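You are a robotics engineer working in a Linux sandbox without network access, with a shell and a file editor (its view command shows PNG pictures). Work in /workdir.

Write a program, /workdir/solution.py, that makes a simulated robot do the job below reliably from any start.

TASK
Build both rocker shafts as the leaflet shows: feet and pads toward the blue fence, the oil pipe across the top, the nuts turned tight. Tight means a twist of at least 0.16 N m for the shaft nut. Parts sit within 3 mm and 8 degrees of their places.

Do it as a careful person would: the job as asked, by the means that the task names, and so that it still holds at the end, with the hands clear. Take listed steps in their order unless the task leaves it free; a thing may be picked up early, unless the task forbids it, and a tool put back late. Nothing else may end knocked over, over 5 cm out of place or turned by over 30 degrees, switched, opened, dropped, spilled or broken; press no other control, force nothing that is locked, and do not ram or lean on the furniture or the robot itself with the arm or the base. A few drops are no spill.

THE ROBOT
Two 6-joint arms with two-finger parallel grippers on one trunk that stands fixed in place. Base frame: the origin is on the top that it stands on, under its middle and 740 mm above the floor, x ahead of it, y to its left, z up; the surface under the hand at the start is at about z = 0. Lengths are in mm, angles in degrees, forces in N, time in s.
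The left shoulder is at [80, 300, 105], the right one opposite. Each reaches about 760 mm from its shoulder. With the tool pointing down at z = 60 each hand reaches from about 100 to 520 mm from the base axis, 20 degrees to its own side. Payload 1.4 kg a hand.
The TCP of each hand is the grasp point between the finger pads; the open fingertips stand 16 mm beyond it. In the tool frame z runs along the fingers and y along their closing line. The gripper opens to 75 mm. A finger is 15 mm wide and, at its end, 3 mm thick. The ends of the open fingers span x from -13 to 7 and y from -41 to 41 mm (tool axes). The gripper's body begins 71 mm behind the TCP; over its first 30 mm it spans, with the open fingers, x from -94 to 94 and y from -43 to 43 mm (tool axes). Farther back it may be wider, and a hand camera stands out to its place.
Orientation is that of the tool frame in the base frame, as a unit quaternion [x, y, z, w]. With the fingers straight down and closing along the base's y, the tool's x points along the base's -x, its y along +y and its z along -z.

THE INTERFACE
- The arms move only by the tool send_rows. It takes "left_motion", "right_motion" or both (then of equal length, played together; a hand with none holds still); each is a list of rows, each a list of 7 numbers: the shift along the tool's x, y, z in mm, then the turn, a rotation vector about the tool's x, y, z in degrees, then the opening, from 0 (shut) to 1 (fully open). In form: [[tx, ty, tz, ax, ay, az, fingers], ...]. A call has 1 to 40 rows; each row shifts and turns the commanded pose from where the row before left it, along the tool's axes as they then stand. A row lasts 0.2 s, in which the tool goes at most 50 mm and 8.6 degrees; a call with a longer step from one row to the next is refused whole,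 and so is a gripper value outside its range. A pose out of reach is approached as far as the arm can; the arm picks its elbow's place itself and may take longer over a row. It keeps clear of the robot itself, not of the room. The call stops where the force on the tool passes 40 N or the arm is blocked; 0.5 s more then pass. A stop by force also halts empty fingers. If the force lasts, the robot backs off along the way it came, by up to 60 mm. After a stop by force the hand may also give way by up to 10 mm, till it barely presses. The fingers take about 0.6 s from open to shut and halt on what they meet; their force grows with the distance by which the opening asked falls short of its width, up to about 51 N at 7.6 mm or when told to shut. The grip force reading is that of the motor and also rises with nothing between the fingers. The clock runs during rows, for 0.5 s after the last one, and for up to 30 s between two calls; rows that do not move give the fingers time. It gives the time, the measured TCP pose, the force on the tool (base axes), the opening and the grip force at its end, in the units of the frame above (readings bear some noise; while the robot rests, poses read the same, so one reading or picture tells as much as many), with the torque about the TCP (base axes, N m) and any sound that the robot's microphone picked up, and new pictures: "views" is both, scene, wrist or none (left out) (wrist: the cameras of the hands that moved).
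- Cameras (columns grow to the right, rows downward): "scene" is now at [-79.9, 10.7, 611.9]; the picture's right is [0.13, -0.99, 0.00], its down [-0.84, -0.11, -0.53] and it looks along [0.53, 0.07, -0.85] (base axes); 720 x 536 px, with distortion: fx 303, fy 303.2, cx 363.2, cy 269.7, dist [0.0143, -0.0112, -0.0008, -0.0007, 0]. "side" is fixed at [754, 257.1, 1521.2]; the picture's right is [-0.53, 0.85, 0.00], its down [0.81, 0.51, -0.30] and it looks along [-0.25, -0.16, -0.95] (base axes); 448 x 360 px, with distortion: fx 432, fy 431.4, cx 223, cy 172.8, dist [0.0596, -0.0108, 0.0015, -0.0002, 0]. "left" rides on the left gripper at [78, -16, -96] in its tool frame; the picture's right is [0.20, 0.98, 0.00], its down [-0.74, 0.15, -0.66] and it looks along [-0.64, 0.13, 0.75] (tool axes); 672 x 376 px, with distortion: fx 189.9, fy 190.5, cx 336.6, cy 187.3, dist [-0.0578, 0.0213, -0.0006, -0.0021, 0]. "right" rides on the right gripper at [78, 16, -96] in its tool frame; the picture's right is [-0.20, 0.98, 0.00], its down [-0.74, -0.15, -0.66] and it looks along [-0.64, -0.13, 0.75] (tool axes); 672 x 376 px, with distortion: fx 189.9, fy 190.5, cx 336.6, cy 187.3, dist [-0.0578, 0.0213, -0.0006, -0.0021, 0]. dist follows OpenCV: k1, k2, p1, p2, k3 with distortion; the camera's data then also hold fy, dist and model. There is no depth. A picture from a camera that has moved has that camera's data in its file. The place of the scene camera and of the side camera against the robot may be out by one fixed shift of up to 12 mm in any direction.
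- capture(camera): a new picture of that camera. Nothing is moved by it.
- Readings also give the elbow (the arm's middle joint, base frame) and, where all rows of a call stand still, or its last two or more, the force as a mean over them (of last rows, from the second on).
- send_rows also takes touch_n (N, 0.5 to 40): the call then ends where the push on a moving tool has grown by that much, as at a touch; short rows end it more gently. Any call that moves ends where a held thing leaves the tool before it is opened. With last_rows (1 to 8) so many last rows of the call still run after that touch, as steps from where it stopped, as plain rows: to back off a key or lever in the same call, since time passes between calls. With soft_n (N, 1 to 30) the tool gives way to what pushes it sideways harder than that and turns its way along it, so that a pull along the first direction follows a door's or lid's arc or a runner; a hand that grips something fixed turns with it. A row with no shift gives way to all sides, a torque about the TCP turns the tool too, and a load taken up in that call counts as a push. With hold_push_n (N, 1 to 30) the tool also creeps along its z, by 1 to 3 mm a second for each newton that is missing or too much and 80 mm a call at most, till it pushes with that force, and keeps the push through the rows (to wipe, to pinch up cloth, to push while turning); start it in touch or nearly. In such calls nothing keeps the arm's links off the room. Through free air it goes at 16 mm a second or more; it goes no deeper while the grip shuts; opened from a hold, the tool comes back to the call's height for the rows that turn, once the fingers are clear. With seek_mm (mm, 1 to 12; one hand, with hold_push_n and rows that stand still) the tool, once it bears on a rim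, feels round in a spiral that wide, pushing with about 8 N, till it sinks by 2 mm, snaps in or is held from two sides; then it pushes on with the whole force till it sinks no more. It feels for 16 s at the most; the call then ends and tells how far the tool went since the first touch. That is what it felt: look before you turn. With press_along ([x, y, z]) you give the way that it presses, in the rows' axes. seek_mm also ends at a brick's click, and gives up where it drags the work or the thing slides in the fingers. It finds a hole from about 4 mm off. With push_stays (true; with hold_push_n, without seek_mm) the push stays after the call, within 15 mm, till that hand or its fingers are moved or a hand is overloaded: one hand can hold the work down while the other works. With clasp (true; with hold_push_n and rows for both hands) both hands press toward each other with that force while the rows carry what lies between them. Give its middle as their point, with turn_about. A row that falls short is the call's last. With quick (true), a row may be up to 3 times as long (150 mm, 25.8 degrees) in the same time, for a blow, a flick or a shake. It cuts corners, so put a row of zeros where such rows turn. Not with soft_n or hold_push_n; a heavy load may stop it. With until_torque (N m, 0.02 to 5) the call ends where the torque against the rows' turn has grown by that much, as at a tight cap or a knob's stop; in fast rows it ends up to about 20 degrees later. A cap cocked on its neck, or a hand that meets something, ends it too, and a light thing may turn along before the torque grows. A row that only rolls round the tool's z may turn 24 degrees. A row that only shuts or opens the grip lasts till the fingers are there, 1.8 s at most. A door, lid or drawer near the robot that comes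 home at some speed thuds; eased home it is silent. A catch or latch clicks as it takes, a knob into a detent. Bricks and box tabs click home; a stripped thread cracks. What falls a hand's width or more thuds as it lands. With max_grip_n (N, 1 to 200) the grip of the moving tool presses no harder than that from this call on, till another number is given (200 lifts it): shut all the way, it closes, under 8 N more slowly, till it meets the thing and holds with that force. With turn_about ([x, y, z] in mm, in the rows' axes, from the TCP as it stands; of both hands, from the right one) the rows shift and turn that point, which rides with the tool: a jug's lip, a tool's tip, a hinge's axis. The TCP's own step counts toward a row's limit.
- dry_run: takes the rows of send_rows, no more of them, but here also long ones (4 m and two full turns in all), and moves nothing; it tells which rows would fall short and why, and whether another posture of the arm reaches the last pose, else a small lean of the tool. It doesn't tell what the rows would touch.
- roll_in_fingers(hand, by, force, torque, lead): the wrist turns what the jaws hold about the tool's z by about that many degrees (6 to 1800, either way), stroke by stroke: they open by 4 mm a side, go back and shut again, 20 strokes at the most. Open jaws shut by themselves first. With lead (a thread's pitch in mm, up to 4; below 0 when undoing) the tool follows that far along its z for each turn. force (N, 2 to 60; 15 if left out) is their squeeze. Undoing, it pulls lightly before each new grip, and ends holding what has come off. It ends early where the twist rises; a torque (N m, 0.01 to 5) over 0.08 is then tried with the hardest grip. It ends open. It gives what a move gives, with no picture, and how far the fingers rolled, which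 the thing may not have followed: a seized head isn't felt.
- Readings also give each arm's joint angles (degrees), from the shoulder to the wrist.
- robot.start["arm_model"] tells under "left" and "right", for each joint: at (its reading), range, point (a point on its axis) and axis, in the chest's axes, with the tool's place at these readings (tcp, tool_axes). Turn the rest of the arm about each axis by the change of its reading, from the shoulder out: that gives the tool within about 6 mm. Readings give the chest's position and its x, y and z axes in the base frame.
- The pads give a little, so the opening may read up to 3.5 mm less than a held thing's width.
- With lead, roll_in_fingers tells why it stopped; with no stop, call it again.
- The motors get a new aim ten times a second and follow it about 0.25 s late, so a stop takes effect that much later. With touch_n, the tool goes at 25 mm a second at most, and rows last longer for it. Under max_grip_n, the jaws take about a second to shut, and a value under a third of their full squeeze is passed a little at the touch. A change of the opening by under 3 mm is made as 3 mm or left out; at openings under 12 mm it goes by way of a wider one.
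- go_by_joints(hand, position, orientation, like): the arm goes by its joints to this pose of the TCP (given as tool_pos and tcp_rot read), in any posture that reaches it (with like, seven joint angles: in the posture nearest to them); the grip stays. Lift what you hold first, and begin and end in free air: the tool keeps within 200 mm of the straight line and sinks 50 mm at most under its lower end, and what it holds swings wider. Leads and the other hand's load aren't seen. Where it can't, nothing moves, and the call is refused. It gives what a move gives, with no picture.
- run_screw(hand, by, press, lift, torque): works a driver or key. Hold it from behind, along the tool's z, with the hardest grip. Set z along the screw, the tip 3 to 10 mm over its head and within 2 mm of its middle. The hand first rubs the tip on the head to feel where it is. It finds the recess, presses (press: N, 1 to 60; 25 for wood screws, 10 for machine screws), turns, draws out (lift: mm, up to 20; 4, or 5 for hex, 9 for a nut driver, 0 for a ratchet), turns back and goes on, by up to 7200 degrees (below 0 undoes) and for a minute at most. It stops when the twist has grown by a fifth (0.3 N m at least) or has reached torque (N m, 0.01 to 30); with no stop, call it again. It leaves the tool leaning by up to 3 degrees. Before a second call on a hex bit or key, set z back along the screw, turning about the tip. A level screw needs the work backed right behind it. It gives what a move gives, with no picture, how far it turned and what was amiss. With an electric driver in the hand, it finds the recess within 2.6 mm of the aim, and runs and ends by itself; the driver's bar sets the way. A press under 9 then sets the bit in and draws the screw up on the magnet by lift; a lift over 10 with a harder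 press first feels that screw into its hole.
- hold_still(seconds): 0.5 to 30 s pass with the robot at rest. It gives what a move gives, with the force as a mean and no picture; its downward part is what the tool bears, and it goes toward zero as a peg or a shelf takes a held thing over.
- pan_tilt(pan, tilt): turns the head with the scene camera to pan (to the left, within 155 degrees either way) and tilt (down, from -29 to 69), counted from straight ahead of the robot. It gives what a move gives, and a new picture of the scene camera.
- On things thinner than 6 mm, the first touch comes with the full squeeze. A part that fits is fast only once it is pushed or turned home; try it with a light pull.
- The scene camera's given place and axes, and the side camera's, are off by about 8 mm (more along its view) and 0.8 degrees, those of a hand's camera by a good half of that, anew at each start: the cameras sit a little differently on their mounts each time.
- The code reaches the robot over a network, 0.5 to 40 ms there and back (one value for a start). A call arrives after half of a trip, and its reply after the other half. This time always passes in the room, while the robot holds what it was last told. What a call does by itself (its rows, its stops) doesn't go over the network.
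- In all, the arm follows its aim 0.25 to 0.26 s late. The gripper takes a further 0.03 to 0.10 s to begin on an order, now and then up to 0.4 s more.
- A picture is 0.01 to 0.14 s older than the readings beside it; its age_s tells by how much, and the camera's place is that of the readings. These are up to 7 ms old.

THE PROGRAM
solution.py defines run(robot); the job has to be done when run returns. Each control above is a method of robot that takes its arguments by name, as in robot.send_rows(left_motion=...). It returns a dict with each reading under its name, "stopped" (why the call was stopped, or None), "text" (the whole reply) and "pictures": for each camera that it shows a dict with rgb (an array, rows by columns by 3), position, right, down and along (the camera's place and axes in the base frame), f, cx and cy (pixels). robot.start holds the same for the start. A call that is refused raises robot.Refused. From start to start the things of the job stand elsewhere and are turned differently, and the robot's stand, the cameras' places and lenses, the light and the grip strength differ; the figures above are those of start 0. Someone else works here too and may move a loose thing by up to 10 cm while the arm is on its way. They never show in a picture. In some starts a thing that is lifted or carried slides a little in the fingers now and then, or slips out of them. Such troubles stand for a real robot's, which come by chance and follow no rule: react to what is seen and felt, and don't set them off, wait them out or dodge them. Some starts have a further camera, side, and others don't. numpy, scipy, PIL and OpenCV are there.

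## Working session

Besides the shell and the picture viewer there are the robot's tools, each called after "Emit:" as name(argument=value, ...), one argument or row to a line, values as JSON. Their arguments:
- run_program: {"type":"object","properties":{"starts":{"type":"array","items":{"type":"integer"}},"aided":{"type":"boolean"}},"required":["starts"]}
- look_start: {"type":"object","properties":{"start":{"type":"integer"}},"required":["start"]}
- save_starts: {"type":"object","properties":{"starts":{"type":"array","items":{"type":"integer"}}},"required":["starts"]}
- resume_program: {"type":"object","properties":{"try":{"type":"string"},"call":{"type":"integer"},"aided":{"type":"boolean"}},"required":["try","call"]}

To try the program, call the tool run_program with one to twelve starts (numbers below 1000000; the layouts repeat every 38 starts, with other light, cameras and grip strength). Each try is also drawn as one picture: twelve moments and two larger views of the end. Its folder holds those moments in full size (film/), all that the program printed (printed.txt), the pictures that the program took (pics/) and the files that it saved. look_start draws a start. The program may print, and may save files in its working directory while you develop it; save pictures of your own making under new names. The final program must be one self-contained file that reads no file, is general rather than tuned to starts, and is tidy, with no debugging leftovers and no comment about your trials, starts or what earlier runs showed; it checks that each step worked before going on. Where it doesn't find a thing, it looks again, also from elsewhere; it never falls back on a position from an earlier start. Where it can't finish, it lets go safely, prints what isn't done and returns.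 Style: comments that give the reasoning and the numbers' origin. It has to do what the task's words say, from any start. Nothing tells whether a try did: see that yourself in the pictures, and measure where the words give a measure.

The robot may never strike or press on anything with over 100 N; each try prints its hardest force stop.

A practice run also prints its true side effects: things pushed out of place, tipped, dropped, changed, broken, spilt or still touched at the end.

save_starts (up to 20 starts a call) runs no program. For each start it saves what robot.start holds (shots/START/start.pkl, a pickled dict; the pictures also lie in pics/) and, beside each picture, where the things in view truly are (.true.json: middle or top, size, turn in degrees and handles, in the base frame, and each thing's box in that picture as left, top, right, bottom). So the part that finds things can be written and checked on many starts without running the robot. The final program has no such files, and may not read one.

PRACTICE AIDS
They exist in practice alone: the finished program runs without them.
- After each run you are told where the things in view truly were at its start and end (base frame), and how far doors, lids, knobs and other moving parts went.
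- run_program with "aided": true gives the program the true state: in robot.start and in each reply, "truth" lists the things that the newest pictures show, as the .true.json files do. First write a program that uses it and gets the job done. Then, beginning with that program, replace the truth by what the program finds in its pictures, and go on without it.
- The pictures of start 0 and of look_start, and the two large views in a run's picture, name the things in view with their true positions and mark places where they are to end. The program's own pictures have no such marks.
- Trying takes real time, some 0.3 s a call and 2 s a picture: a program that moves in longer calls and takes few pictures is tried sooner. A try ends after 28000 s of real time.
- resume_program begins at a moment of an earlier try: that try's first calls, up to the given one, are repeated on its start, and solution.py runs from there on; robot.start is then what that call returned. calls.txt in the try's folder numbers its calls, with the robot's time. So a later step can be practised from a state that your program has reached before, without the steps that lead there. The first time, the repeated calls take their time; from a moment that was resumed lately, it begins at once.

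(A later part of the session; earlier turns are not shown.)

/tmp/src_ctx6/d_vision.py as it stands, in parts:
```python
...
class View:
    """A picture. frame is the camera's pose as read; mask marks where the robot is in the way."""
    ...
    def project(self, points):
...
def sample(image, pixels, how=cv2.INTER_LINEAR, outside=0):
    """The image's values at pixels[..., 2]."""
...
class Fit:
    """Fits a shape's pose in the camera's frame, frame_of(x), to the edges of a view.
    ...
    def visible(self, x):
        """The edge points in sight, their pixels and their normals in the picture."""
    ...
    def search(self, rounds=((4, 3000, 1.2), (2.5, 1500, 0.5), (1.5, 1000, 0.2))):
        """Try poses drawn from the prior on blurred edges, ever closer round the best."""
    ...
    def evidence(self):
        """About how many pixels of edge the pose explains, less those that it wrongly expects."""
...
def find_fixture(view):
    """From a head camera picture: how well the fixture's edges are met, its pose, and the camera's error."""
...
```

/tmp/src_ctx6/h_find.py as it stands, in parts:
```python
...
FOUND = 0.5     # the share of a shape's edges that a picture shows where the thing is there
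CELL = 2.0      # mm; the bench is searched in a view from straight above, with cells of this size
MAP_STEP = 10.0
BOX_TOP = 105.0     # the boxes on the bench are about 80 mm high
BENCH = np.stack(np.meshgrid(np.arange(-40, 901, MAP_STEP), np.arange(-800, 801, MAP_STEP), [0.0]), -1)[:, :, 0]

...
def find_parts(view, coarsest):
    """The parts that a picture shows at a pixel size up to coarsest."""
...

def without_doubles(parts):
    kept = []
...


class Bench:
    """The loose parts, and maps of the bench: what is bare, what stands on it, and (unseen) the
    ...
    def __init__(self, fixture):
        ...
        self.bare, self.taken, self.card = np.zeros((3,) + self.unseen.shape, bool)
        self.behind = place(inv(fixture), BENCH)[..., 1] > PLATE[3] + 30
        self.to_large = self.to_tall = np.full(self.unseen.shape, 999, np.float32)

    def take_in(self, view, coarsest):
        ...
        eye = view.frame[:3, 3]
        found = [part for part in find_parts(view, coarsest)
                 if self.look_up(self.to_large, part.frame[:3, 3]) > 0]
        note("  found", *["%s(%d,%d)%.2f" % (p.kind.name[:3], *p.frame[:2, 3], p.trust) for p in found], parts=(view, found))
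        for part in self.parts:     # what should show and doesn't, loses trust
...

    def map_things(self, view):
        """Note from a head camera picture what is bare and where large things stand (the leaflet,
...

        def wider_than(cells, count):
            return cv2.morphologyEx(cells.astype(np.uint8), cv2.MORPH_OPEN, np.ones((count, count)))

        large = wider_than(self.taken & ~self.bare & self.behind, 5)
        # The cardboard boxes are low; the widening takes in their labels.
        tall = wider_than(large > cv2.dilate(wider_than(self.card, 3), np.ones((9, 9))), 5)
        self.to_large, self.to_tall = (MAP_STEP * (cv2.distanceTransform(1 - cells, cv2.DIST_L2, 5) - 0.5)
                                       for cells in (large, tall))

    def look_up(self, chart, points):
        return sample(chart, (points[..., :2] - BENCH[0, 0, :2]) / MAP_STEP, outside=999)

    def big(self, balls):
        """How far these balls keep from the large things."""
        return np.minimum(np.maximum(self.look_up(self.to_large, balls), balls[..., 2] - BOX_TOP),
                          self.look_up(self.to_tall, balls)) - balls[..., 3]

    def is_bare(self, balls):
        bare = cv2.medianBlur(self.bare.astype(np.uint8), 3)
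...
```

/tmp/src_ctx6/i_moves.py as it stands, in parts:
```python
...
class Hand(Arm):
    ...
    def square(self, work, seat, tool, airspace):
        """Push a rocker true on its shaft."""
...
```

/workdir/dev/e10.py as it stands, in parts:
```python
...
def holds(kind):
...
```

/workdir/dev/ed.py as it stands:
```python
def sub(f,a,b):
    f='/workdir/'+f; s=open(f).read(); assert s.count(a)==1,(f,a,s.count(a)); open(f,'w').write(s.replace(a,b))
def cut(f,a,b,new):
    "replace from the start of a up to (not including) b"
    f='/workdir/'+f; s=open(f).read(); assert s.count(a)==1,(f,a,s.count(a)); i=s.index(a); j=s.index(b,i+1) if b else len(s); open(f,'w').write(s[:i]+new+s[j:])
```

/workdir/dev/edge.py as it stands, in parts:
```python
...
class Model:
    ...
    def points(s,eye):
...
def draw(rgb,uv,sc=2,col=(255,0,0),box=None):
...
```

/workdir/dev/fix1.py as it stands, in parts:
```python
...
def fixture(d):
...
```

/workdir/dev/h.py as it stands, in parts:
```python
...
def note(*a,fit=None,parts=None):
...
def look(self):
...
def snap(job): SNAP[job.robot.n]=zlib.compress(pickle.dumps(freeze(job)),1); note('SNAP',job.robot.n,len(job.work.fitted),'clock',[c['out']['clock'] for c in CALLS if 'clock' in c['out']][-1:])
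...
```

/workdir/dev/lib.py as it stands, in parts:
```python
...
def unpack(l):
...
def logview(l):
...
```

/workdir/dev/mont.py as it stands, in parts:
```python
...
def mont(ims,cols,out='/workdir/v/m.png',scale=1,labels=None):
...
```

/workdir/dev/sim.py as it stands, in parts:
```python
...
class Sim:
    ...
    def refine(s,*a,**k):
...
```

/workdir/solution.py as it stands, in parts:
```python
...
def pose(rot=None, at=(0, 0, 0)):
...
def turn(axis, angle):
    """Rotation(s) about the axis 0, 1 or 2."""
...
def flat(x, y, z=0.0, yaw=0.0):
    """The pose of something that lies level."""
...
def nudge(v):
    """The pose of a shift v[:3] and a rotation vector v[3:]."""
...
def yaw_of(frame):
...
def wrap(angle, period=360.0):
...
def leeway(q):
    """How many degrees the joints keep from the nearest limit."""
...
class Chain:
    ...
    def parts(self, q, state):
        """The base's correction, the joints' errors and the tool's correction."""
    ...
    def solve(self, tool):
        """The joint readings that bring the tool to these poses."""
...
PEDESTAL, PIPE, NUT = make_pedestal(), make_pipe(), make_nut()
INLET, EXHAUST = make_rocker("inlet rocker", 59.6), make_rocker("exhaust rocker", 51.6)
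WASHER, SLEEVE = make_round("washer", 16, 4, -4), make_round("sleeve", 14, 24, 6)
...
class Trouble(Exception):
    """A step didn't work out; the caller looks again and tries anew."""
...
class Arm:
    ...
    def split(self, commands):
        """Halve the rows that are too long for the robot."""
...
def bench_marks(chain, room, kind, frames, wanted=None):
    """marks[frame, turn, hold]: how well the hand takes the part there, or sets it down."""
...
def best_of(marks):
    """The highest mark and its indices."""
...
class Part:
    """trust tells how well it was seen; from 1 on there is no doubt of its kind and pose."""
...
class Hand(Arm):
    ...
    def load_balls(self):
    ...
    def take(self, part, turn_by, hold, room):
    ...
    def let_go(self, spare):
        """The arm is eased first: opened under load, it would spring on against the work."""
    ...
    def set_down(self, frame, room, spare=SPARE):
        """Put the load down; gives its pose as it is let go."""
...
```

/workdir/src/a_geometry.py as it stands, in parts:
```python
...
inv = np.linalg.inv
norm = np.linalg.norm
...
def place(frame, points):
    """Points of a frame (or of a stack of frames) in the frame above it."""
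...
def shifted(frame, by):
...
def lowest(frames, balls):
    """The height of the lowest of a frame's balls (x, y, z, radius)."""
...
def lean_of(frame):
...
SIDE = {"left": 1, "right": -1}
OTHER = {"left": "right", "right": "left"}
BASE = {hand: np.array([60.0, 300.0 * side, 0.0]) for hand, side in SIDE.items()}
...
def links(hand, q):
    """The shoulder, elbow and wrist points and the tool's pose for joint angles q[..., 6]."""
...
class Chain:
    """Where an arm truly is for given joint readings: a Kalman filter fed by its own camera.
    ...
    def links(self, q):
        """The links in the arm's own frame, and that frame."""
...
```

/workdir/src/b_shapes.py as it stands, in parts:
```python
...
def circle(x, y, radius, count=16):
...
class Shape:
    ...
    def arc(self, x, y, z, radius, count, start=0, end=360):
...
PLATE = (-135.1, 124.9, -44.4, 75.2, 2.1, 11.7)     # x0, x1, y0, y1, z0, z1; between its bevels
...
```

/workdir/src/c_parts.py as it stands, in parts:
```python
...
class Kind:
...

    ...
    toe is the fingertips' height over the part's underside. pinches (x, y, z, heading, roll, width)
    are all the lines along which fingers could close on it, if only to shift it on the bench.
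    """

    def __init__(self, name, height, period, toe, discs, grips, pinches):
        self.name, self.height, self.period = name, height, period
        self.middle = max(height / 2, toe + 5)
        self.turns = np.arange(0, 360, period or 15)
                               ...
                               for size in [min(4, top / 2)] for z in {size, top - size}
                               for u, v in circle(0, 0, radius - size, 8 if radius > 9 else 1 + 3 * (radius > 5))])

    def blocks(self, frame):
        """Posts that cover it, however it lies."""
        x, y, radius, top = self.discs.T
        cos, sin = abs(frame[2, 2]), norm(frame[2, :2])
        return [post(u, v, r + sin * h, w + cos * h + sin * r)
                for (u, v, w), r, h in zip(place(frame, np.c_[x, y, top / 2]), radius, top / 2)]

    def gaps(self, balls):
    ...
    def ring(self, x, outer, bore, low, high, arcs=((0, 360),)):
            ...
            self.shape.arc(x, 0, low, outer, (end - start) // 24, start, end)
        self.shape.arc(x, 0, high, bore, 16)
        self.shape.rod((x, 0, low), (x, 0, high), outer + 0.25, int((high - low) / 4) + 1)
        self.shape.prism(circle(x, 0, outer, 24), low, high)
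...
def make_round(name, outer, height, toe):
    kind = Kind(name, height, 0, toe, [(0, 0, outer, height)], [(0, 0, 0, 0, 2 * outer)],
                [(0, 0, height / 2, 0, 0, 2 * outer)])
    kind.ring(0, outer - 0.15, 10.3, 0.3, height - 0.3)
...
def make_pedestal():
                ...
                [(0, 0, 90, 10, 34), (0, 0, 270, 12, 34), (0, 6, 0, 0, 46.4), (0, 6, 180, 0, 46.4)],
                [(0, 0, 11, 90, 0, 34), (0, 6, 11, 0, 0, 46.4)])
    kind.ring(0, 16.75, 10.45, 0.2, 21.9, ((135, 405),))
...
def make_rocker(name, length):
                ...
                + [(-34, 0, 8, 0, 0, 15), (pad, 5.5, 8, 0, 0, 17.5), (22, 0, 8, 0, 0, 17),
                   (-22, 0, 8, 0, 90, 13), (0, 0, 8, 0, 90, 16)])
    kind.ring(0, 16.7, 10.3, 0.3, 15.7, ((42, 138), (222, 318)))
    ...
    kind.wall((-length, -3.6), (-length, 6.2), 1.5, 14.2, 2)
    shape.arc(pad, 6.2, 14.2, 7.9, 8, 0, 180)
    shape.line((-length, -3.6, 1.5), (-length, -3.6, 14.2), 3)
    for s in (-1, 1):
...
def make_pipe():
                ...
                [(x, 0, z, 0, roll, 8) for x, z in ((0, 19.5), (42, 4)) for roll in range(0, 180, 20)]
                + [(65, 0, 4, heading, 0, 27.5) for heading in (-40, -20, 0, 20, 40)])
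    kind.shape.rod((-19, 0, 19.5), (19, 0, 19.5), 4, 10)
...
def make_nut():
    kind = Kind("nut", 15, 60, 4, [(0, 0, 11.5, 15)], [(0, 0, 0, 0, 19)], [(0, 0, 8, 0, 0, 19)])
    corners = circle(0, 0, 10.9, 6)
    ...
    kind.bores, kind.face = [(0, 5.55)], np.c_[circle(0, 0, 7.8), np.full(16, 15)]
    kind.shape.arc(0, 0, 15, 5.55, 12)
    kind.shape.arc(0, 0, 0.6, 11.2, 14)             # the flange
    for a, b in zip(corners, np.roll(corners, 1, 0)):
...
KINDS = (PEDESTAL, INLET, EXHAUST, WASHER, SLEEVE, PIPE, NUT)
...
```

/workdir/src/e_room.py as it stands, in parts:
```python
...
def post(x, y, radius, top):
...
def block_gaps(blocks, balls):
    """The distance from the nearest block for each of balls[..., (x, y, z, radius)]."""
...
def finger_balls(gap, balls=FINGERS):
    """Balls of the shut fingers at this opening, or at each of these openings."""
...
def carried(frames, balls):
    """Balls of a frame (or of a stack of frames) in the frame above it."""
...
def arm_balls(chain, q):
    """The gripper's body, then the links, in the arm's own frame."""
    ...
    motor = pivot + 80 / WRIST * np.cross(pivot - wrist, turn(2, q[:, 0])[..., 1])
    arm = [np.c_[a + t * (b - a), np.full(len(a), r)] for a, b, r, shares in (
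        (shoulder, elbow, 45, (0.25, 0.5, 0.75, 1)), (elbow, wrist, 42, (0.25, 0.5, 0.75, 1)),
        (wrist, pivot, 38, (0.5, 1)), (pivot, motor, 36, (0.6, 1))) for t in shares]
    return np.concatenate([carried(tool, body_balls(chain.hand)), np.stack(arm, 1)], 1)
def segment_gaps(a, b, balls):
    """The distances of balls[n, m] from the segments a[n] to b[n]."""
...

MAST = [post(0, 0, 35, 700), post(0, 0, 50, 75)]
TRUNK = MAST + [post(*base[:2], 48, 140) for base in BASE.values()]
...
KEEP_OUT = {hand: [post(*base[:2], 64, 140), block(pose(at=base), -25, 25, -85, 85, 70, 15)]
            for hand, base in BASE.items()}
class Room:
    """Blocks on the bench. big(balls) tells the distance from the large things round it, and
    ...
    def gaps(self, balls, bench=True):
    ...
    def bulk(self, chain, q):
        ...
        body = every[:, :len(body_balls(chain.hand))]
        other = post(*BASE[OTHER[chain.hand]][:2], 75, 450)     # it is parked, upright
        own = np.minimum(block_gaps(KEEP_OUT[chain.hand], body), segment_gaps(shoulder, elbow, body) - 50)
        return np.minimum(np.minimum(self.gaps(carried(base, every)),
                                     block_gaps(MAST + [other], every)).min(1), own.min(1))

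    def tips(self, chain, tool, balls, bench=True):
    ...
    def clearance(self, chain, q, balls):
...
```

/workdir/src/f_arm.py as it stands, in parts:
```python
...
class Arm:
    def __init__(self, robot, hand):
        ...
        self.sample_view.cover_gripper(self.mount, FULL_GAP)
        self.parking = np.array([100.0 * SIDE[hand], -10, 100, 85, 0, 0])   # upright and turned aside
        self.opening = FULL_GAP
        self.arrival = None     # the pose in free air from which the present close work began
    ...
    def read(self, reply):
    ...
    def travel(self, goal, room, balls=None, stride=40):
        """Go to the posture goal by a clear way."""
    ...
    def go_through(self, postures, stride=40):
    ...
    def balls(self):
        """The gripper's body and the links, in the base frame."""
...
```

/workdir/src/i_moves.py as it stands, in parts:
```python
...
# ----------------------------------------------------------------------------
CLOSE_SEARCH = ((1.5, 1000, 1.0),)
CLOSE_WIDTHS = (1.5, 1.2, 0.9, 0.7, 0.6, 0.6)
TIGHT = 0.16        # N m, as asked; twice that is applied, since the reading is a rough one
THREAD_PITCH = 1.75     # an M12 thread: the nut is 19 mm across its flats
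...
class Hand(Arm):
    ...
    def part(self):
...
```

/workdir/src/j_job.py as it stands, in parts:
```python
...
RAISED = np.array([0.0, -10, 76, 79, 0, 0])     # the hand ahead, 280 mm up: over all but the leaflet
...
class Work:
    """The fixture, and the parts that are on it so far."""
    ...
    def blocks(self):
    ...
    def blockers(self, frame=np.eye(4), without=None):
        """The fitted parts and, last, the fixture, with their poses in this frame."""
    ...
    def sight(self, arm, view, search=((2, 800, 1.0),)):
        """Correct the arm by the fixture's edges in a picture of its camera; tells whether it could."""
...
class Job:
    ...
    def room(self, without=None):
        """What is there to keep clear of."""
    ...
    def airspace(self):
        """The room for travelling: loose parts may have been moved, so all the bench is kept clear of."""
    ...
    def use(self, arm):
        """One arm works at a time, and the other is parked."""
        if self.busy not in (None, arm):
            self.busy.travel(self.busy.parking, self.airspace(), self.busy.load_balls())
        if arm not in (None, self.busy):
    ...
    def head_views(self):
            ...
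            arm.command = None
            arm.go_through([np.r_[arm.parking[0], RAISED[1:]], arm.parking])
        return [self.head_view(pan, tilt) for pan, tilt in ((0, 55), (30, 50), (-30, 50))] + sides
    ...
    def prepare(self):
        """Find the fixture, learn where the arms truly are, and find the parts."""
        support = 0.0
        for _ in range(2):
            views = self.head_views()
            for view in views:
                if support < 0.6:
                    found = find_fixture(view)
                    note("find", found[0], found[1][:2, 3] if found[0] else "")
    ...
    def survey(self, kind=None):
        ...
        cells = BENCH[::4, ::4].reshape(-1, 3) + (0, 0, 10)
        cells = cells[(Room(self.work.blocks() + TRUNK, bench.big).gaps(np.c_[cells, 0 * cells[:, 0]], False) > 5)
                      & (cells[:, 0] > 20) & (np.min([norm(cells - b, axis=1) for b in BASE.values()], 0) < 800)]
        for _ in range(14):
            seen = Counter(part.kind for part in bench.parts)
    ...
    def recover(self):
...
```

```bash
cd /workdir/dev; export OMP_NUM_THREADS=1; cp -r ../src /tmp/src_ctx7; python - <<'E'
from ed import *
sub('src/h_find.py',"BENCH = np.stack(np.meshgrid(np.arange(-40, 901, MAP_STEP), np.arange(-800, 801, MAP_STEP), [0.0]), -1)[:, :, 0]",
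 "BENCH = np.stack(np.meshgrid(np.arange(-250, 951, MAP_STEP), np.arange(-1100, 1101, MAP_STEP), [0.0]), -1)[:, :, 0]\nWORK_AREA = 650.0   # parts are sought within an arm's length of the fixture")
sub('src/h_find.py',"""        self.behind = place(inv(fixture), BENCH)[..., 1] > PLATE[3] + 30
""","""        self.behind = place(inv(fixture), BENCH)[..., 1] > PLATE[3] + 30
        self.middle = fixture[:3, 3]
""")
sub('src/h_find.py',"""        found = [part for part in find_parts(view, coarsest)
                 if self.look_up(self.to_large, part.frame[:3, 3]) > 0]
""","""        found = [part for part in find_parts(view, coarsest) if self.has_room(part.frame[:3, 3])]
""")
cut('src/h_find.py',"        def wider_than(cells, count):","    def big(self","""        def wider_than(cells, count):
            return cv2.morphologyEx(cells.astype(np.uint8), cv2.MORPH_OPEN, np.ones((count, count)))

        large = wider_than(self.taken & ~self.bare & self.behind, 5)
        # What the arms hide between two large things counts as large, too.
        large = wider_than(1 - wider_than(1 - large, 21) > self.bare, 5)
        # The cardboard boxes are low; the widening takes in their labels.
        tall = wider_than(large > cv2.dilate(wider_than(self.card, 3), np.ones((9, 9))), 5)
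        self.to_large, self.to_tall = (MAP_STEP * (cv2.distanceTransform(1 - cells, cv2.DIST_L2, 5) - 0.5)
                                       for cells in (large, tall))

    def look_up(self, chart, points):
        return sample(chart, (points[..., :2] - BENCH[0, 0, :2]) / MAP_STEP)

    def has_room(self, points):
        return (self.look_up(self.to_large, points) > 0) & (norm(points - self.middle, axis=-1) < WORK_AREA)

""")
sub('src/j_job.py',"""        cells = cells[(Room(self.work.blocks() + TRUNK, bench.big).gaps(np.c_[cells, 0 * cells[:, 0]], False) > 5)
                      & (cells[:, 0] > 20) & (np.min([norm(cells - b, axis=1) for b in BASE.values()], 0) < 800)]
""","""        cells = cells[(block_gaps(self.work.blocks() + TRUNK, np.c_[cells, 0 * cells[:, 0]]) > 5)
                      & bench.has_room(cells) & (cells[:, 0] > 20)
                      & (np.min([norm(cells - b, axis=1) for b in BASE.values()], 0) < 800)]
""")
sub('src/e_room.py',"""        other = post(*BASE[OTHER[chain.hand]][:2], 75, 450)     # it is parked, upright
        own = np.minimum(block_gaps(KEEP_OUT[chain.hand], body), segment_gaps(shoulder, elbow, body) - 50)
        return np.minimum(np.minimum(self.gaps(carried(base, every)),
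                                     block_gaps(MAST + [other], every)).min(1), own.min(1))
""","""        other = OTHER[chain.hand]
        own = np.minimum(block_gaps(KEEP_OUT[chain.hand], body), segment_gaps(shoulder, elbow, body) - 50)
        return np.minimum(own.min(1), np.min([
            self.gaps(carried(base, every)), block_gaps(MAST + [post(*BASE[other][:2], 56, 140)], every),
            segment_gaps(*links(other, PARKING[other][None])[:2], every) - 50], (0, 2)))
""")
sub('src/e_room.py',"MAST = [post(0, 0, 35, 700)","PARKING = {hand: np.array([100.0 * side, -10, 100, 85, 0, 0]) for hand, side in SIDE.items()}   # turned aside\nMAST = [post(0, 0, 35, 700)")
sub('src/f_arm.py',"        self.parking = np.array([100.0 * SIDE[hand], -10, 100, 85, 0, 0])   # upright and turned aside\n","")
sub('src/j_job.py',"self.busy.travel(self.busy.parking,","self.busy.travel(PARKING[self.busy.hand],")
sub('src/j_job.py',"arm.go_through([np.r_[arm.parking[0], RAISED[1:]], arm.parking])","arm.go_through([np.r_[PARKING[arm.hand][0], RAISED[1:]], PARKING[arm.hand]])")
E
cat > t21.py <<'E'
exec(open("/workdir/dev/lib.py").read())
def chart(b,fx,marks=()):
    im=np.zeros(b.bare.shape+(3,),np.uint8); im[b.bare]=(0,120,0); im[b.taken&~b.bare]=(120,120,120); im[b.to_large<0]=(255,200,0); im[b.to_tall<0]=(255,0,0)
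    im=cv2.resize(im,None,fx=3,fy=3,interpolation=0)
    def px(p): return tuple(((np.array(p[:2])-BENCH[0,0,:2])/MAP_STEP*3+1).astype(int))
    for h in SIDE:
        for x in arm_balls(Chain(h),PARKING[h][None])[0]: cv2.circle(im,px(x),int(x[3]*.3),(255,255,255),1)
    for p in marks: cv2.circle(im,px(p),3,(255,0,255),-1)
    cv2.polylines(im,[np.array([px(x) for x in place(fx,np.array([(-135,-44,0),(125,-44,0),(125,75,0),(-135,75,0)]))],np.int32)],True,(0,0,255),2)
    return np.ascontiguousarray(im.transpose(1,0,2)[::-1,::-1])
if __name__=='__main__':
  ims=[]
  for s in (93,77,84,99):
    D=pickle.load(open(f'../runs/026_start{s}/log.pkl','rb')); L=D['log']; vs=[logview(l) for l in L[:5]]
    fx=max((find_fixture(View(unpack(l)['pic'])) for l in L[2:4]),key=first)[1]
    b=Bench(fx)
    for v in vs: b.map_things(v)
    ims.append(chart(b,fx)); print(s,[b.big(arm_balls(Chain(h),PARKING[h][None])[0]).min() for h in SIDE])
  mont(ims,2)
E
python t21.py
```

```text
93 [np.float64(593.8653564453125), np.float64(146.21515031553963)]
77 [np.float64(441.55328369140625), np.float64(492.0853271484375)]
84 [np.float64(478.0853271484375), np.float64(516.2093505859375)]
99 [np.float64(419.74615478515625), np.float64(492.0853271484375)]
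```

View /workdir/v/m.png

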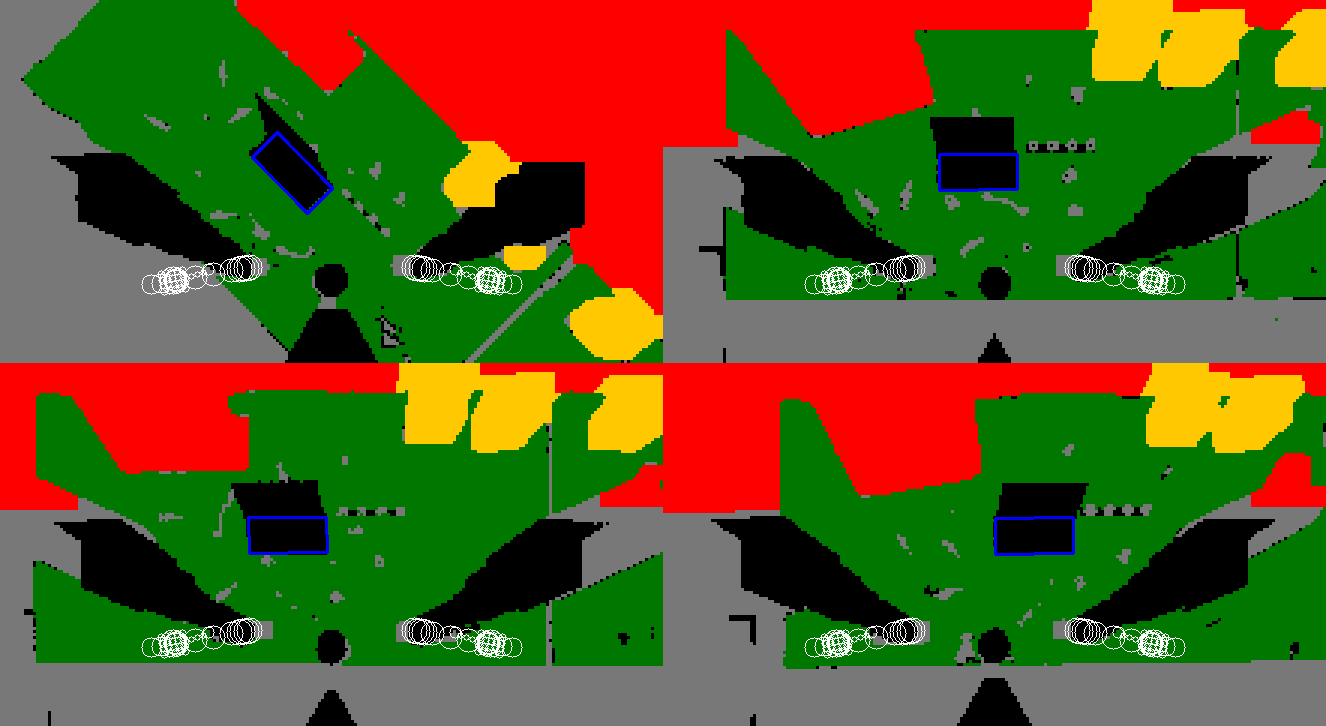

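```bash
cd /workdir/dev; export OMP_NUM_THREADS=1; python - <<'E'
from ed import *
sub('src/e_room.py',"""    arm = [np.c_[a + t * (b - a), np.full(len(a), r)] for a, b, r, shares in (
        (shoulder, elbow, 45, (0.25, 0.5, 0.75, 1)), (elbow, wrist, 42, (0.25, 0.5, 0.75, 1)),
""","""    crank = elbow - 60 * (turn(2, q[:, 0]) @ turn(1, q[:, 1] + q[:, 2]))[..., 0]    # where the forearm begins
    arm = [np.c_[a + t * (b - a), np.full(len(a), r)] for a, b, r, shares in (
        (shoulder, elbow, 45, (0.25, 0.5, 0.75, 1)), (crank, wrist, 42, (0, 0.25, 0.5, 0.75, 1)),
""")
sub('src/j_job.py',"""        support = 0.0
        for _ in range(2):
            views = self.head_views()
""","""        support = 0.0
        # As they stand at first, the upper arms hide other parts of the bench than later.
        sides = [self.head_view(pan, 55) for pan in (60, -60)]
        for _ in range(2):
            views = self.head_views() + sides
""")
E
cat > e18.py <<'E'
# drop parts on purpose, then look at them
RESUME=('026_start%d'%START,SNAPN)
DROPS=[]
def step(s,kind,shaft):
    JOB[:]=[s]; draw=np.random.default_rng(START)
    old=s.bench; s.bench=Bench(s.work.fixture); s.bench.parts=old.parts; s.overlook(s.head_views())
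    todo=[]
    for k,n in ((PIPE,1),(EXHAUST,2),(INLET,2),(PEDESTAL,3),(SLEEVE,2),(NUT,2),(WASHER,1)): todo+=[p for p in s.bench.parts if p.kind is k and p.trust>0.8][:n]
    for p in todo:
        k=p.kind
        try:
            ways=[]
            for a in s.arms.values():
                m=bench_marks(a.chain,s.room(p),k,p.frame[None])[0]
                if k is WASHER: m[np.abs(wrap(k.turns + yaw_of(inv(s.work.fixture) @ p.frame), 90)) > 18] = -np.inf
                ways.append((*best_of(m),a))
            m,i,j,a=max(ways,key=first)
            if m<8: continue
            s.bench.parts.remove(p); s.use(a).take(p,k.turns[i],k.holds[j],s.airspace())
            n=6000; spots=s.free_spots(k,None,200)
            at=spots[draw.integers(len(spots),size=n),:3,3]+(0,0,1)*draw.uniform(45,70,(n,1))
            if draw.random()<0.3: at=place(s.work.fixture,np.c_[draw.choice((-118,0,112),n)+draw.normal(size=n)*8,draw.uniform(-55,-25,n),draw.uniform(50,80,n)])
            ax=turn(2,draw.uniform(0,360,n))[...,0]; tilt=draw.uniform(60,150,n)
            F=pose(at=at)@nudge(np.c_[0*ax,ax*tilt[:,None]])@flat(0,0,0,draw.uniform(0,360,n))
            T=F@a.hold; q=a.chain.solve(T); ok=np.flatnonzero((leeway(q)>6)&(T[:,2,2]<0.1))
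            ok=ok[s.room().clearance(a.chain,q[ok],np.vstack([finger_balls(a.gap+25),a.load_balls()]))>10]
            if not len(ok): a.set_down(a.source,s.airspace()); continue
            b=ok[np.argmax(np.minimum(tilt[ok],draw.choice((90,150)))+draw.random(len(ok))*10)]
            a.travel(q[b],s.room(),a.load_balls()); a.let_go(30); s.robot.hold_still(seconds=1.0)
            note('DROP',k.name,at[b],tilt[b]); DROPS.append((k,at[b])); s.bench.parts.append(Part(PEDESTAL,flat(*at[b,:2]),5))
            a.travel(np.r_[a.q[0],RAISED[1:]],s.room())
        except Trouble as t:
            note('TROUBLE',t)
            try: s.recover()
            except Trouble: pass
    s.bench.parts=[p for p in s.bench.parts if p.trust<5]
    n0=len(CALLS); s.overlook(s.head_views()); T={}
    for c in CALLS[n0:]:
        for t in c['out'].get('truth',[]) if c['name']=='pan_tilt' else []: T[t['name'],tuple(t['centre'])]=t
    for t in T.values():
        note('TRUE',t)
    for k,at in DROPS:
        ts=[t for t in T.values() if k.name.split()[0] in t['name']]
        c=min(ts,key=lambda t:norm(np.array(t['centre'][:2])-at[:2]))['centre'] if ts else at
        if k is NUT and norm(np.array(c[:2])-at[:2])>120: c=at
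        try:
            for move in (False,True):
                a=s.turn_camera_on(np.c_[circle(c[0],c[1],25,6),np.full(6,15)],np.full(6,25),np.ones(6),s.work.blockers(),move)
                v=a.look(); s.work.sight(a,v); v.log['frame']=v.frame.copy(); v.log['want']=(k.name,np.array(c,float)); note('LOOK',k.name,c)
        except Trouble as t: note('TROUBLE',t)
    snap(s)
    raise Trouble('enough')
Job.step=step
E
echo "START=76; SNAPN=52" > /tmp/a.py; ./mk2.sh h.py /tmp/a.py e18.py; python -c "
exec(open('/workdir/solution.py').read())"
```

```text
(no output)
```

Emit:
resume_program(
  try="026_start76",
  call=52,
  aided=true,
)

```text
start 76: the program ran to its end; ended at 840 s after 309 calls; force stops 0; side effects: none; picture: runs/027_start76/film.png
truly, at the start (base frame, mm): shaft pedestal middle [134.0, -130.0, 11.0], turned -16.0 degrees; thrust washer middle [450.0, -127.0, 14.0], turned -90.0 degrees; inlet rocker middle [592.0, -18.0, 8.0], turned 168.0 degrees; spacer sleeve middle [536.0, -386.0, 12.0], turned -102.0 degrees; inlet rocker middle [264.0, 412.0, 8.0], turned 99.0 degrees; thrust washer middle [450.0, -189.0, 14.0], turned -90.0 degrees; shaft pedestal middle [183.0, -224.0, 11.0], turned -79.0 degrees; shaft pedestal middle [553.0, -175.0, 11.0], turned 27.0 degrees; thrust washer middle [450.0, -251.0, 14.0], turned -90.0 degrees; exhaust rocker middle [99.0, 154.0, 8.0], turned 36.0 degrees; spacer sleeve middle [372.0, -162.0, 12.0], turned 86.0 degrees; exhaust rocker middle [279.0, 248.0, 8.0], turned 47.0 degrees; thrust washer middle [450.0, -313.0, 14.0], turned -90.0 degrees; shaft pedestal middle [282.0, -332.0, 11.0], turned -14.0 degrees; oil pipe middle [170.0, -12.0, 12.0], turned 139.0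 degrees; shaft nut middle [523.0, 48.0, 8.0], turned -61.0 degrees
truly, at the end (base frame, mm): shaft pedestal middle [134.0, -130.0, 11.0], turned -16.0 degrees; thrust washer middle [450.0, -127.0, 14.0], turned -90.0 degrees; inlet rocker middle [352.0, 361.0, 8.0], turned 165.0 degrees; spacer sleeve middle [453.0, -46.0, 14.0], turned 48.0 degrees; inlet rocker middle [331.0, 181.0, 22.0], turned 48.0 degrees; thrust washer middle [426.0, -398.0, 11.0], turned 114.0 degrees; shaft pedestal middle [436.0, 340.0, 11.0], turned -154.0 degrees; shaft pedestal middle [324.0, -126.0, 11.0], turned 51.0 degrees; thrust washer middle [450.0, -251.0, 14.0], turned -90.0 degrees; exhaust rocker middle [459.0, -443.0, 8.0], turned -52.0 degrees; spacer sleeve middle [301.0, -221.0, 14.0], turned 155.0 degrees; exhaust rocker middle [342.0, 237.0, 8.0], turned 50.0 degrees; thrust washer middle [450.0, -313.0, 14.0], turned -90.0 degrees; shaft pedestal middle [369.0, -355.0, 23.0], turned -177.0 degrees; oil pipe middle [406.0, 442.0, 9.0], turned -86.0 degrees; shaft nut middle [309.0, -294.0, 10.0], turned 62.0 degrees
Stopped, as enough. Not fitted: pedestal, pedestal, washer, washer, inlet rocker, exhaust rocker, sleeve, sleeve, inlet rocker, exhaust rocker, washer, washer, pedestal, pedestal, pipe, nut, nut.
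```

```bash
cd /workdir/dev; export OMP_NUM_THREADS=1; grep -E "DROP|TRUE|TROUBLE|LOOK" ../runs/027_start76/notes.txt | cut -c1-200 | sed "s/'size'.*'yaw'/yaw/"; cat > sw.py <<'E'
# crops round the wanted spots
from lib import *
ims=[];labs=[]
for run in sys.argv[1:]:
  L=pickle.load(open(f'../runs/{run}/log.pkl','rb'))['log']
  for i,l in enumerate(L):
    if 'want' in l:
        v=logview(l); c=v.project(l['want'][1][None])[0]; im=cv2.getRectSubPix(v.rgb,(150,120),tuple(map(float,c)))
        ims.append(cv2.resize(im[::-1,::-1],None,fx=1.7,fy=1.7,interpolation=cv2.INTER_CUBIC)); labs.append(f"{i} {l['want'][0][:7]}")
mont(ims,6,labels=labs)
E
python sw.py 027_start76
```

```text
  82 p7   DROP pipe [388.8 445.3  54.3] 85.00
 103 p10  DROP exhaust rocker [ 449.4 -435.4   68.3] 84.80
 107 p11  TROUBLE the exhaust rocker isn't where it was
 125 p14  DROP inlet rocker [312.5 167.1  74.6] 77.25
 142 p17  DROP inlet rocker [354.8 331.3  69.2] 90.69
 158 p20  DROP pedestal [ 350.8 -322.9   65.2] 86.59
 177 p23  DROP pedestal [312.5 -69.9  72.3] 87.50
 194 p26  DROP pedestal [442.9 270.7  69.1] 85.32
 213 p29  DROP sleeve [ 336.6 -129.1   58.5] 88.37
 228 p32  DROP sleeve [ 512.7 -173.1   65.1] 82.82
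 249 p35  DROP nut [ 193.1 -326.5   61.2] 92.10
 263 p38  DROP nut [301.1 -52.7  76.4] 81.91
 279 p41  DROP washer [ 388.2 -374.7   63.1] 81.88
 294 p46  TRUE {'name': 'shaft pedestal', 'centre': [134.0, -130.0, 11.0], yaw: -16.0, 'tilt': 0, 'foot_top_z': [0.0, 22.0]}
 294 p46  TRUE {'name': 'thrust washer', 'centre': [450.0, -127.0, 14.0], yaw: -90.0, 'tilt': 0, 'foot_top_z': [12.0, 16.0]}
 294 p46  TRUE {'name': 'inlet rocker', 'centre': [352.0, 361.0, 8.0], yaw: 165.0, 'tilt': 0, 'foot_top_z': [0.0, 16.0]}
 294 p46  TRUE {'name': 'spacer sleeve', 'centre': [453.0, -46.0, 14.0], yaw: 48.0, 'tilt': 90, 'foot_top_z': [0.0, 29.0]}
 294 p46  TRUE {'name': 'inlet rocker', 'centre': [331.0, 181.0, 22.0], yaw: 48.0, 'tilt': 0, 'foot_top_z': [14.0, 30.0]}
 294 p46  TRUE {'name': 'thrust washer', 'centre': [426.0, -398.0, 11.0], yaw: 114.0, 'tilt': 144, 'foot_top_z': [-3.0, 24.0]}
 294 p46  TRUE {'name': 'shaft pedestal', 'centre': [436.0, 340.0, 11.0], yaw: -154.0, 'tilt': 180, 'foot_top_z': [0.0, 22.0]}
 294 p46  TRUE {'name': 'shaft pedestal', 'centre': [324.0, -126.0, 11.0], yaw: 51.0, 'tilt': 180, 'foot_top_z': [0.0, 22.0]}
 294 p46  TRUE {'name': 'thrust washer', 'centre': [450.0, -251.0, 14.0], yaw: -90.0, 'tilt': 0, 'foot_top_z': [12.0, 16.0]}
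 294 p46  TRUE {'name': 'exhaust rocker', 'centre': [459.0, -443.0, 8.0], yaw: -52.0, 'tilt': 0, 'foot_top_z': [0.0, 16.0]}
 294 p46  TRUE {'name': 'spacer sleeve', 'centre': [301.0, -221.0, 14.0], yaw: 155.0, 'tilt': 90, 'foot_top_z': [0.0, 29.0]}
 294 p46  TRUE {'name': 'exhaust rocker', 'centre': [342.0, 237.0, 8.0], yaw: 50.0, 'tilt': 0, 'foot_top_z': [0.0, 16.0]}
 294 p46  TRUE {'name': 'thrust washer', 'centre': [450.0, -313.0, 14.0], yaw: -90.0, 'tilt': 0, 'foot_top_z': [12.0, 16.0]}
 294 p46  TRUE {'name': 'shaft pedestal', 'centre': [369.0, -355.0, 23.0], yaw: -177.0, 'tilt': 90, 'foot_top_z': [0.0, 46.0]}
 294 p46  TRUE {'name': 'oil pipe', 'centre': [406.0, 442.0, 9.0], yaw: -86.0, 'tilt': 126, 'foot_top_z': [-9.0, 28.0]}
 294 p46  TRUE {'name': 'shaft nut', 'centre': [309.0, -294.0, 10.0], yaw: 62.0, 'tilt': 97, 'foot_top_z': [-6.0, 27.0]}
 298 p47  LOOK pipe [406.0, 442.0, 9.0]
 300 p48  LOOK pipe [406.0, 442.0, 9.0]
 305 p49  LOOK exhaust rocker [459.0, -443.0, 8.0]
 307 p50  LOOK exhaust rocker [459.0, -443.0, 8.0]
 309 p51  LOOK inlet rocker [331.0, 181.0, 22.0]
 311 p52  LOOK inlet rocker [331.0, 181.0, 22.0]
 316 p53  LOOK inlet rocker [352.0, 361.0, 8.0]
 318 p54  LOOK inlet rocker [352.0, 361.0, 8.0]
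 322 p55  LOOK pedestal [369.0, -355.0, 23.0]
 324 p56  LOOK pedestal [369.0, -355.0, 23.0]
 326 p57  LOOK pedestal [324.0, -126.0, 11.0]
 328 p58  LOOK pedestal [324.0, -126.0, 11.0]
 332 p59  LOOK pedestal [436.0, 340.0, 11.0]
 334 p60  LOOK pedestal [436.0, 340.0, 11.0]
 336 p61  LOOK sleeve [301.0, -221.0, 14.0]
 338 p62  LOOK sleeve [301.0, -221.0, 14.0]
 340 p63  LOOK sleeve [453.0, -46.0, 14.0]
 342 p64  LOOK sleeve [453.0, -46.0, 14.0]
 344 p65  LOOK nut [ 193.1 -326.5   61.2]
 346 p66  LOOK nut [ 193.1 -326.5   61.2]
 348 p67  LOOK nut [301.1 -52.7  76.4]
 350 p68  LOOK nut [301.1 -52.7  76.4]
 355 p69  LOOK washer [426.0, -398.0, 11.0]
 357 p70  LOOK washer [426.0, -398.0, 11.0]
```

View /workdir/v/m.png

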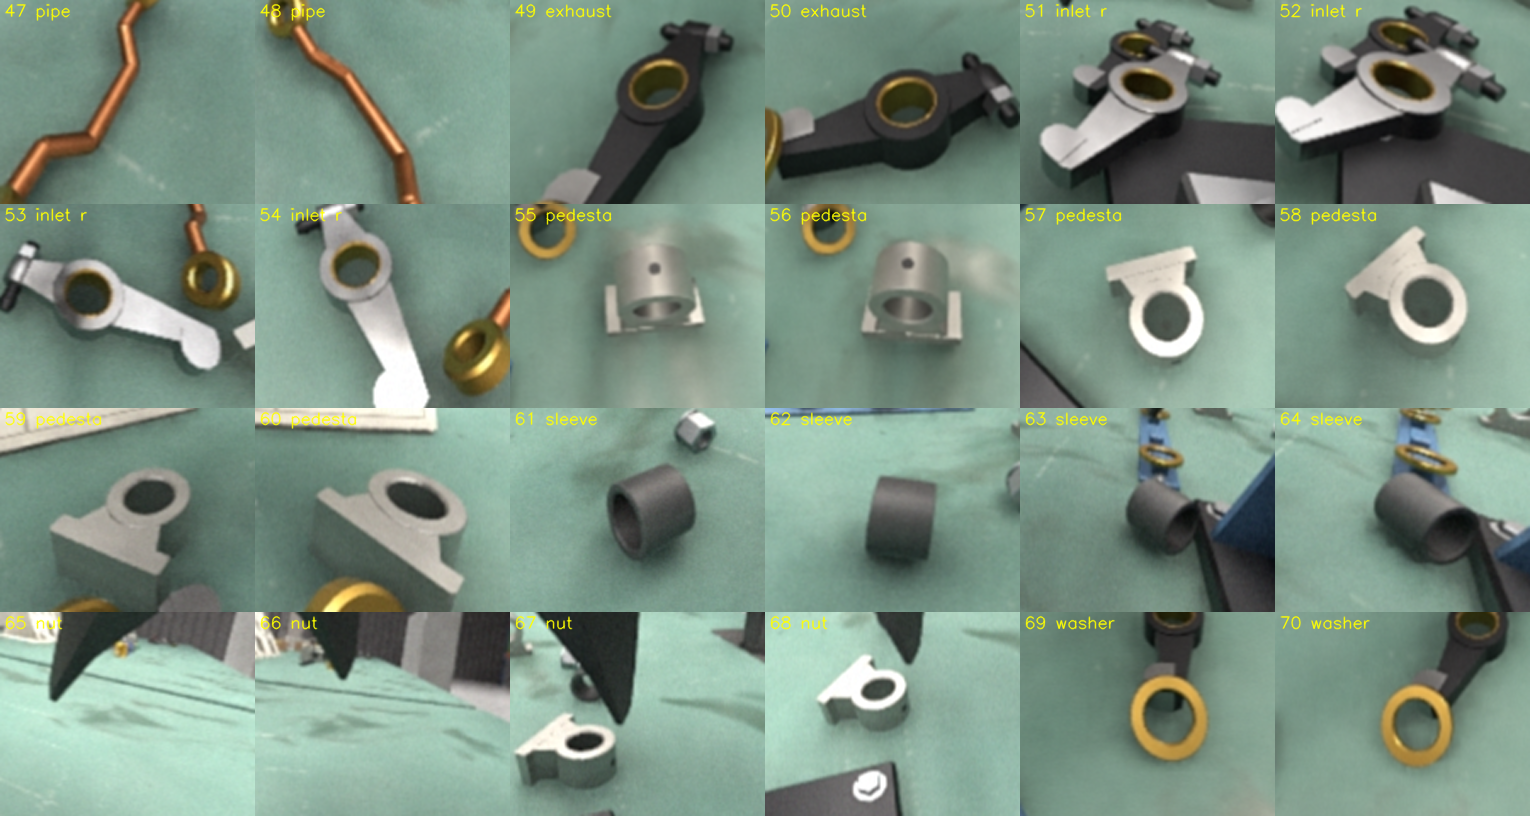

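```bash
cd /workdir/dev; export OMP_NUM_THREADS=1; python - <<'E'
from ed import *
sub('src/c_parts.py','''if only to shift it on the bench.
    """

    def __init__(self, name, height, period, toe, discs, grips, pinches):
''','''if only to shift it on the bench.
    downs are its directions that may point down after a fall, unless it looks upright again.
    """

    def __init__(self, name, height, period, toe, discs, grips, pinches, downs):
''')
sub('src/c_parts.py','''1 + 3 * (radius > 5))])

''','''1 + 3 * (radius > 5))])
        self.centre = (self.balls[:, :3].min(0) + self.balls[:, :3].max(0)) / 2
        self.radius = (norm(self.balls[:, :3] - self.centre, axis=1) + self.balls[:, 3]).max()
        self.rests = []         # its poses with the centre over the origin
        for down in [(0, 0, -1), *downs]:
            rest = pose(Rotation.align_vectors([(0, 0, -1)], [down])[0].as_matrix()) @ pose(at=-self.centre)
            self.rests.append(shifted(rest, (0, 0, -lowest(rest, self.balls))))

''')
sub('src/c_parts.py','''        self.shape.arc(x, 0, high, bore, 16)
''','''        for z in (low, high):
            self.shape.arc(x, 0, z, bore, 16)
''')
sub('src/c_parts.py',"[(0, 0, height / 2, 0, 0, 2 * outer)])","[(0, 0, height / 2, 0, 0, 2 * outer)], [(0, 1, 0)] if height > 10 else [])")
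sub('src/c_parts.py',"(0, 6, 11, 0, 0, 46.4)])","(0, 6, 11, 0, 0, 46.4)], [(0, 1, 0), (1, -0.25, 0)])")
sub('src/c_parts.py',"(0, 0, 8, 0, 90, 16)])","(0, 0, 8, 0, 90, 16)], [(0, 0, 1), (0, 1, 0), (-0.1, -1, 0)])")
sub('src/c_parts.py',"    shape.arc(pad, 6.2, 14.2, 7.9, 8, 0, 180)\n","    for z in (1.5, 14.2):\n        shape.arc(pad, 6.2, z, 7.9, 8, 0, 180)\n")
sub('src/c_parts.py',"for heading in (-40, -20, 0, 20, 40)])","for heading in (-40, -20, 0, 20, 40)], [(0, 0.81, 0.59)])")
sub('src/c_parts.py',"""[(0, 0, 0, 0, 19)], [(0, 0, 8, 0, 0, 19)])""","""[(0, 0, 0, 0, 19)], [(0, 0, 8, 0, 0, 19)],
                [(0, 1, 0.12), (0, 0, 1)])""")
sub('src/c_parts.py',"""    kind.shape.arc(0, 0, 15, 5.55, 12)
""","""    for z in (0, 15):
        kind.shape.arc(0, 0, z, 5.55, 12)
""")
sub('src/h_find.py',"def without_doubles(parts):",'''def fit_loosely(view, kind, frame, spread, blockers=()):
    """A fit that shifts a part and turns it about its centre, in the base's axes."""
    centre = pose(at=place(frame, kind.centre[None])[0])
    before, after = inv(view.frame) @ centre, inv(centre) @ frame
    return Fit(view, kind.shape, lambda x: before @ nudge(x) @ after, spread,
               [(shape, inv(frame) @ at) for shape, at in blockers])


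def fit_twice(views, kind, frame, blockers):
    """Fit a part's whole pose to two views: the evidence, the lesser support and the pose."""
    covariance, fits = np.diag(np.square([2, 2, 2, 9, 9, 5.0])), []
    ray = frame[:3, 3] - views[0].frame[:3, 3]
    covariance[:3, :3] += np.outer(ray, ray) * 0.06 ** 2    # it may lie higher, on something
    for view in (*views, views[0]):
        fit = fit_loosely(view, kind, frame, covariance, blockers)
        if len(fits) < 2:
            fit.search(((2, 1000, 1.0), (1.2, 500, 0.4)))
        fits.append(fit.refine(CLOSE_WIDTHS))
        # The arm's place is known to about 0.7 mm and 0.3 degrees in each view.
        frame, covariance = view.frame @ fit.frame_of(fit.x), fit.covariance() + np.diag([0.5] * 3 + [0.1] * 3)
    return sum(fit.evidence() for fit in fits[1:]), min(fit.support for fit in fits[1:]), frame


def guesses(view, kind, spot):
    """The likeliest poses of a part that rests in any way within about 30 mm of the spot."""
    fits = [fit_loosely(view, kind, flat(*spot, yaw) @ rest, [15, 15, 1, 2, 2, 8])
            .search(((3, 1500, 1.0), (1.5, 500, 0.3))).refine(CLOSE_WIDTHS[:3])
            for rest in kind.rests for yaw in range(0, 360, 15)]
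    return [view.frame @ fit.frame_of(fit.x) for fit in sorted(fits, key=Fit.evidence)[-12:]]


def without_doubles(parts):''')
sub('src/i_moves.py',"CLOSE_SEARCH = ((1.5, 1000, 1.0),)\nCLOSE_WIDTHS = (1.5, 1.2, 0.9, 0.7, 0.6, 0.6)\n","")
sub('src/h_find.py',"CELL = 2.0 ","CLOSE_SEARCH = ((1.5, 1000, 1.0),)\nCLOSE_WIDTHS = (1.5, 1.2, 0.9, 0.7, 0.6, 0.6)\nCELL = 2.0 ")
E
cat > t22.py <<'E'
exec(open("/workdir/dev/lib.py").read())
run_=sys.argv[1]; D=pickle.load(open(f'../runs/{run_}/log.pkl','rb')); L=[l for l in D['log'] if 'want' in l]; w=Work(D['fixture']); K={k.name:k for k in KINDS}
rng=np.random.default_rng(1); ims=[]; labs=[]
cases=[(a,b,K[a['want'][0]],a['want'][1]) for a,b in zip(L[::2],L[1::2])]
if run_=='027_start76': cases[9]=(*cases[7][:2],NUT,np.array([309,-294,10.]))
for a,b,kind,c in cases:
    vs=[logview(a),logview(b)]; t=time.time(); spot=np.r_[c[:2]+rng.normal(size=2)*8,0]
    G=[g for v in vs[:1] for g in guesses(v,kind,spot)]; t1=time.time()-t
    R=sorted([fit_twice(vs,kind,g,w.blockers()) for g in G],key=first)[::-1]
    e,s,f=R[0]; other=[r for r in R if abs(lean_of(r[2])-lean_of(f))>25]
    print(kind.name,'ev %.1f sup %.2f lean %.0f low %.1f'%(e,s,lean_of(f),lowest(f,kind.balls)),'off',place(f,kind.centre[None])[0]-c,'| other',['%.1f %.2f %.0f'%(r[0],r[1],lean_of(r[2])) for r in other[:1]],'n same',sum(r[0]>0.9*e for r in R),'t %.1f %.1f'%(t1,time.time()-t-t1))
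    for v in vs:
        fit=fit_loosely(v,kind,f,[1]*6,w.blockers()); px=fit.visible(fit.x)[1]; cc=np.round(v.project(place(f,kind.centre[None]))[0]); im=cv2.getRectSubPix(v.rgb,(151,121),tuple(map(float,cc)))
        ims.append(draw(im[::-1,::-1],np.array([150,120])-(px-cc+[75,60]),1.7)); labs.append(kind.name[:5])
mont(ims,6,labels=labs)
E
python t22.py 027_start76
```

```text
pipe ev 78.6 sup 0.82 lean 128 low -0.3 off [-12.66  -1.74  -0.34] | other ['-8.1 0.36 10'] n same 4 t 1.3 0.8
exhaust rocker ev 64.7 sup 0.78 lean 3 low -0.6 off [-7.1  -5.51  0.23] | other ['47.0 0.70 179'] n same 4 t 2.0 0.6
inlet rocker ev 69.5 sup 0.77 lean 4 low 14.6 off [-7.15 -6.53  2.63] | other ['29.8 0.57 171'] n same 2 t 1.8 0.9
inlet rocker ev 75.6 sup 0.81 lean 3 low 0.5 off [-11.37  -0.73   1.36] | other ['32.1 0.59 162'] n same 3 t 1.7 0.7
pedestal ev 16.7 sup 0.51 lean 91 low 1.1 off [-7.59 -6.05  1.62] | other [] n same 6 t 1.3 0.6
pedestal ev 47.7 sup 0.70 lean 12 low -6.4 off [-5.27 -5.55 -2.87] | other ['-2.7 0.29 91'] n same 4 t 1.1 0.7
pedestal ev 38.8 sup 0.64 lean 0 low -0.5 off [-10.91  -0.77  -0.35] | other [] n same 4 t 1.2 0.7
sleeve ev 20.3 sup 0.59 lean 92 low -0.9 off [-3.81 -3.88 -0.58] | other [] n same 8 t 0.5 0.5
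sleeve ev 18.8 sup 0.58 lean 88 low 1.5 off [-7.72  1.86  1.75] | other ['-5.0 0.33 13'] n same 6 t 0.6 0.5
nut ev 21.6 sup 0.66 lean 100 low -1.2 off [-3.59 -3.57  0.78] | other ['8.7 0.45 10'] n same 3 t 0.8 0.5
nut ev 22.3 sup 0.68 lean 11 low 0.2 off [ 16.51 -11.45 -67.44] | other [] n same 12 t 0.8 0.4
washer ev 44.5 sup 0.89 lean 26 low 4.6 off [-7.45 -4.64  1.73] | other [] n same 12 t 0.3 0.5
```

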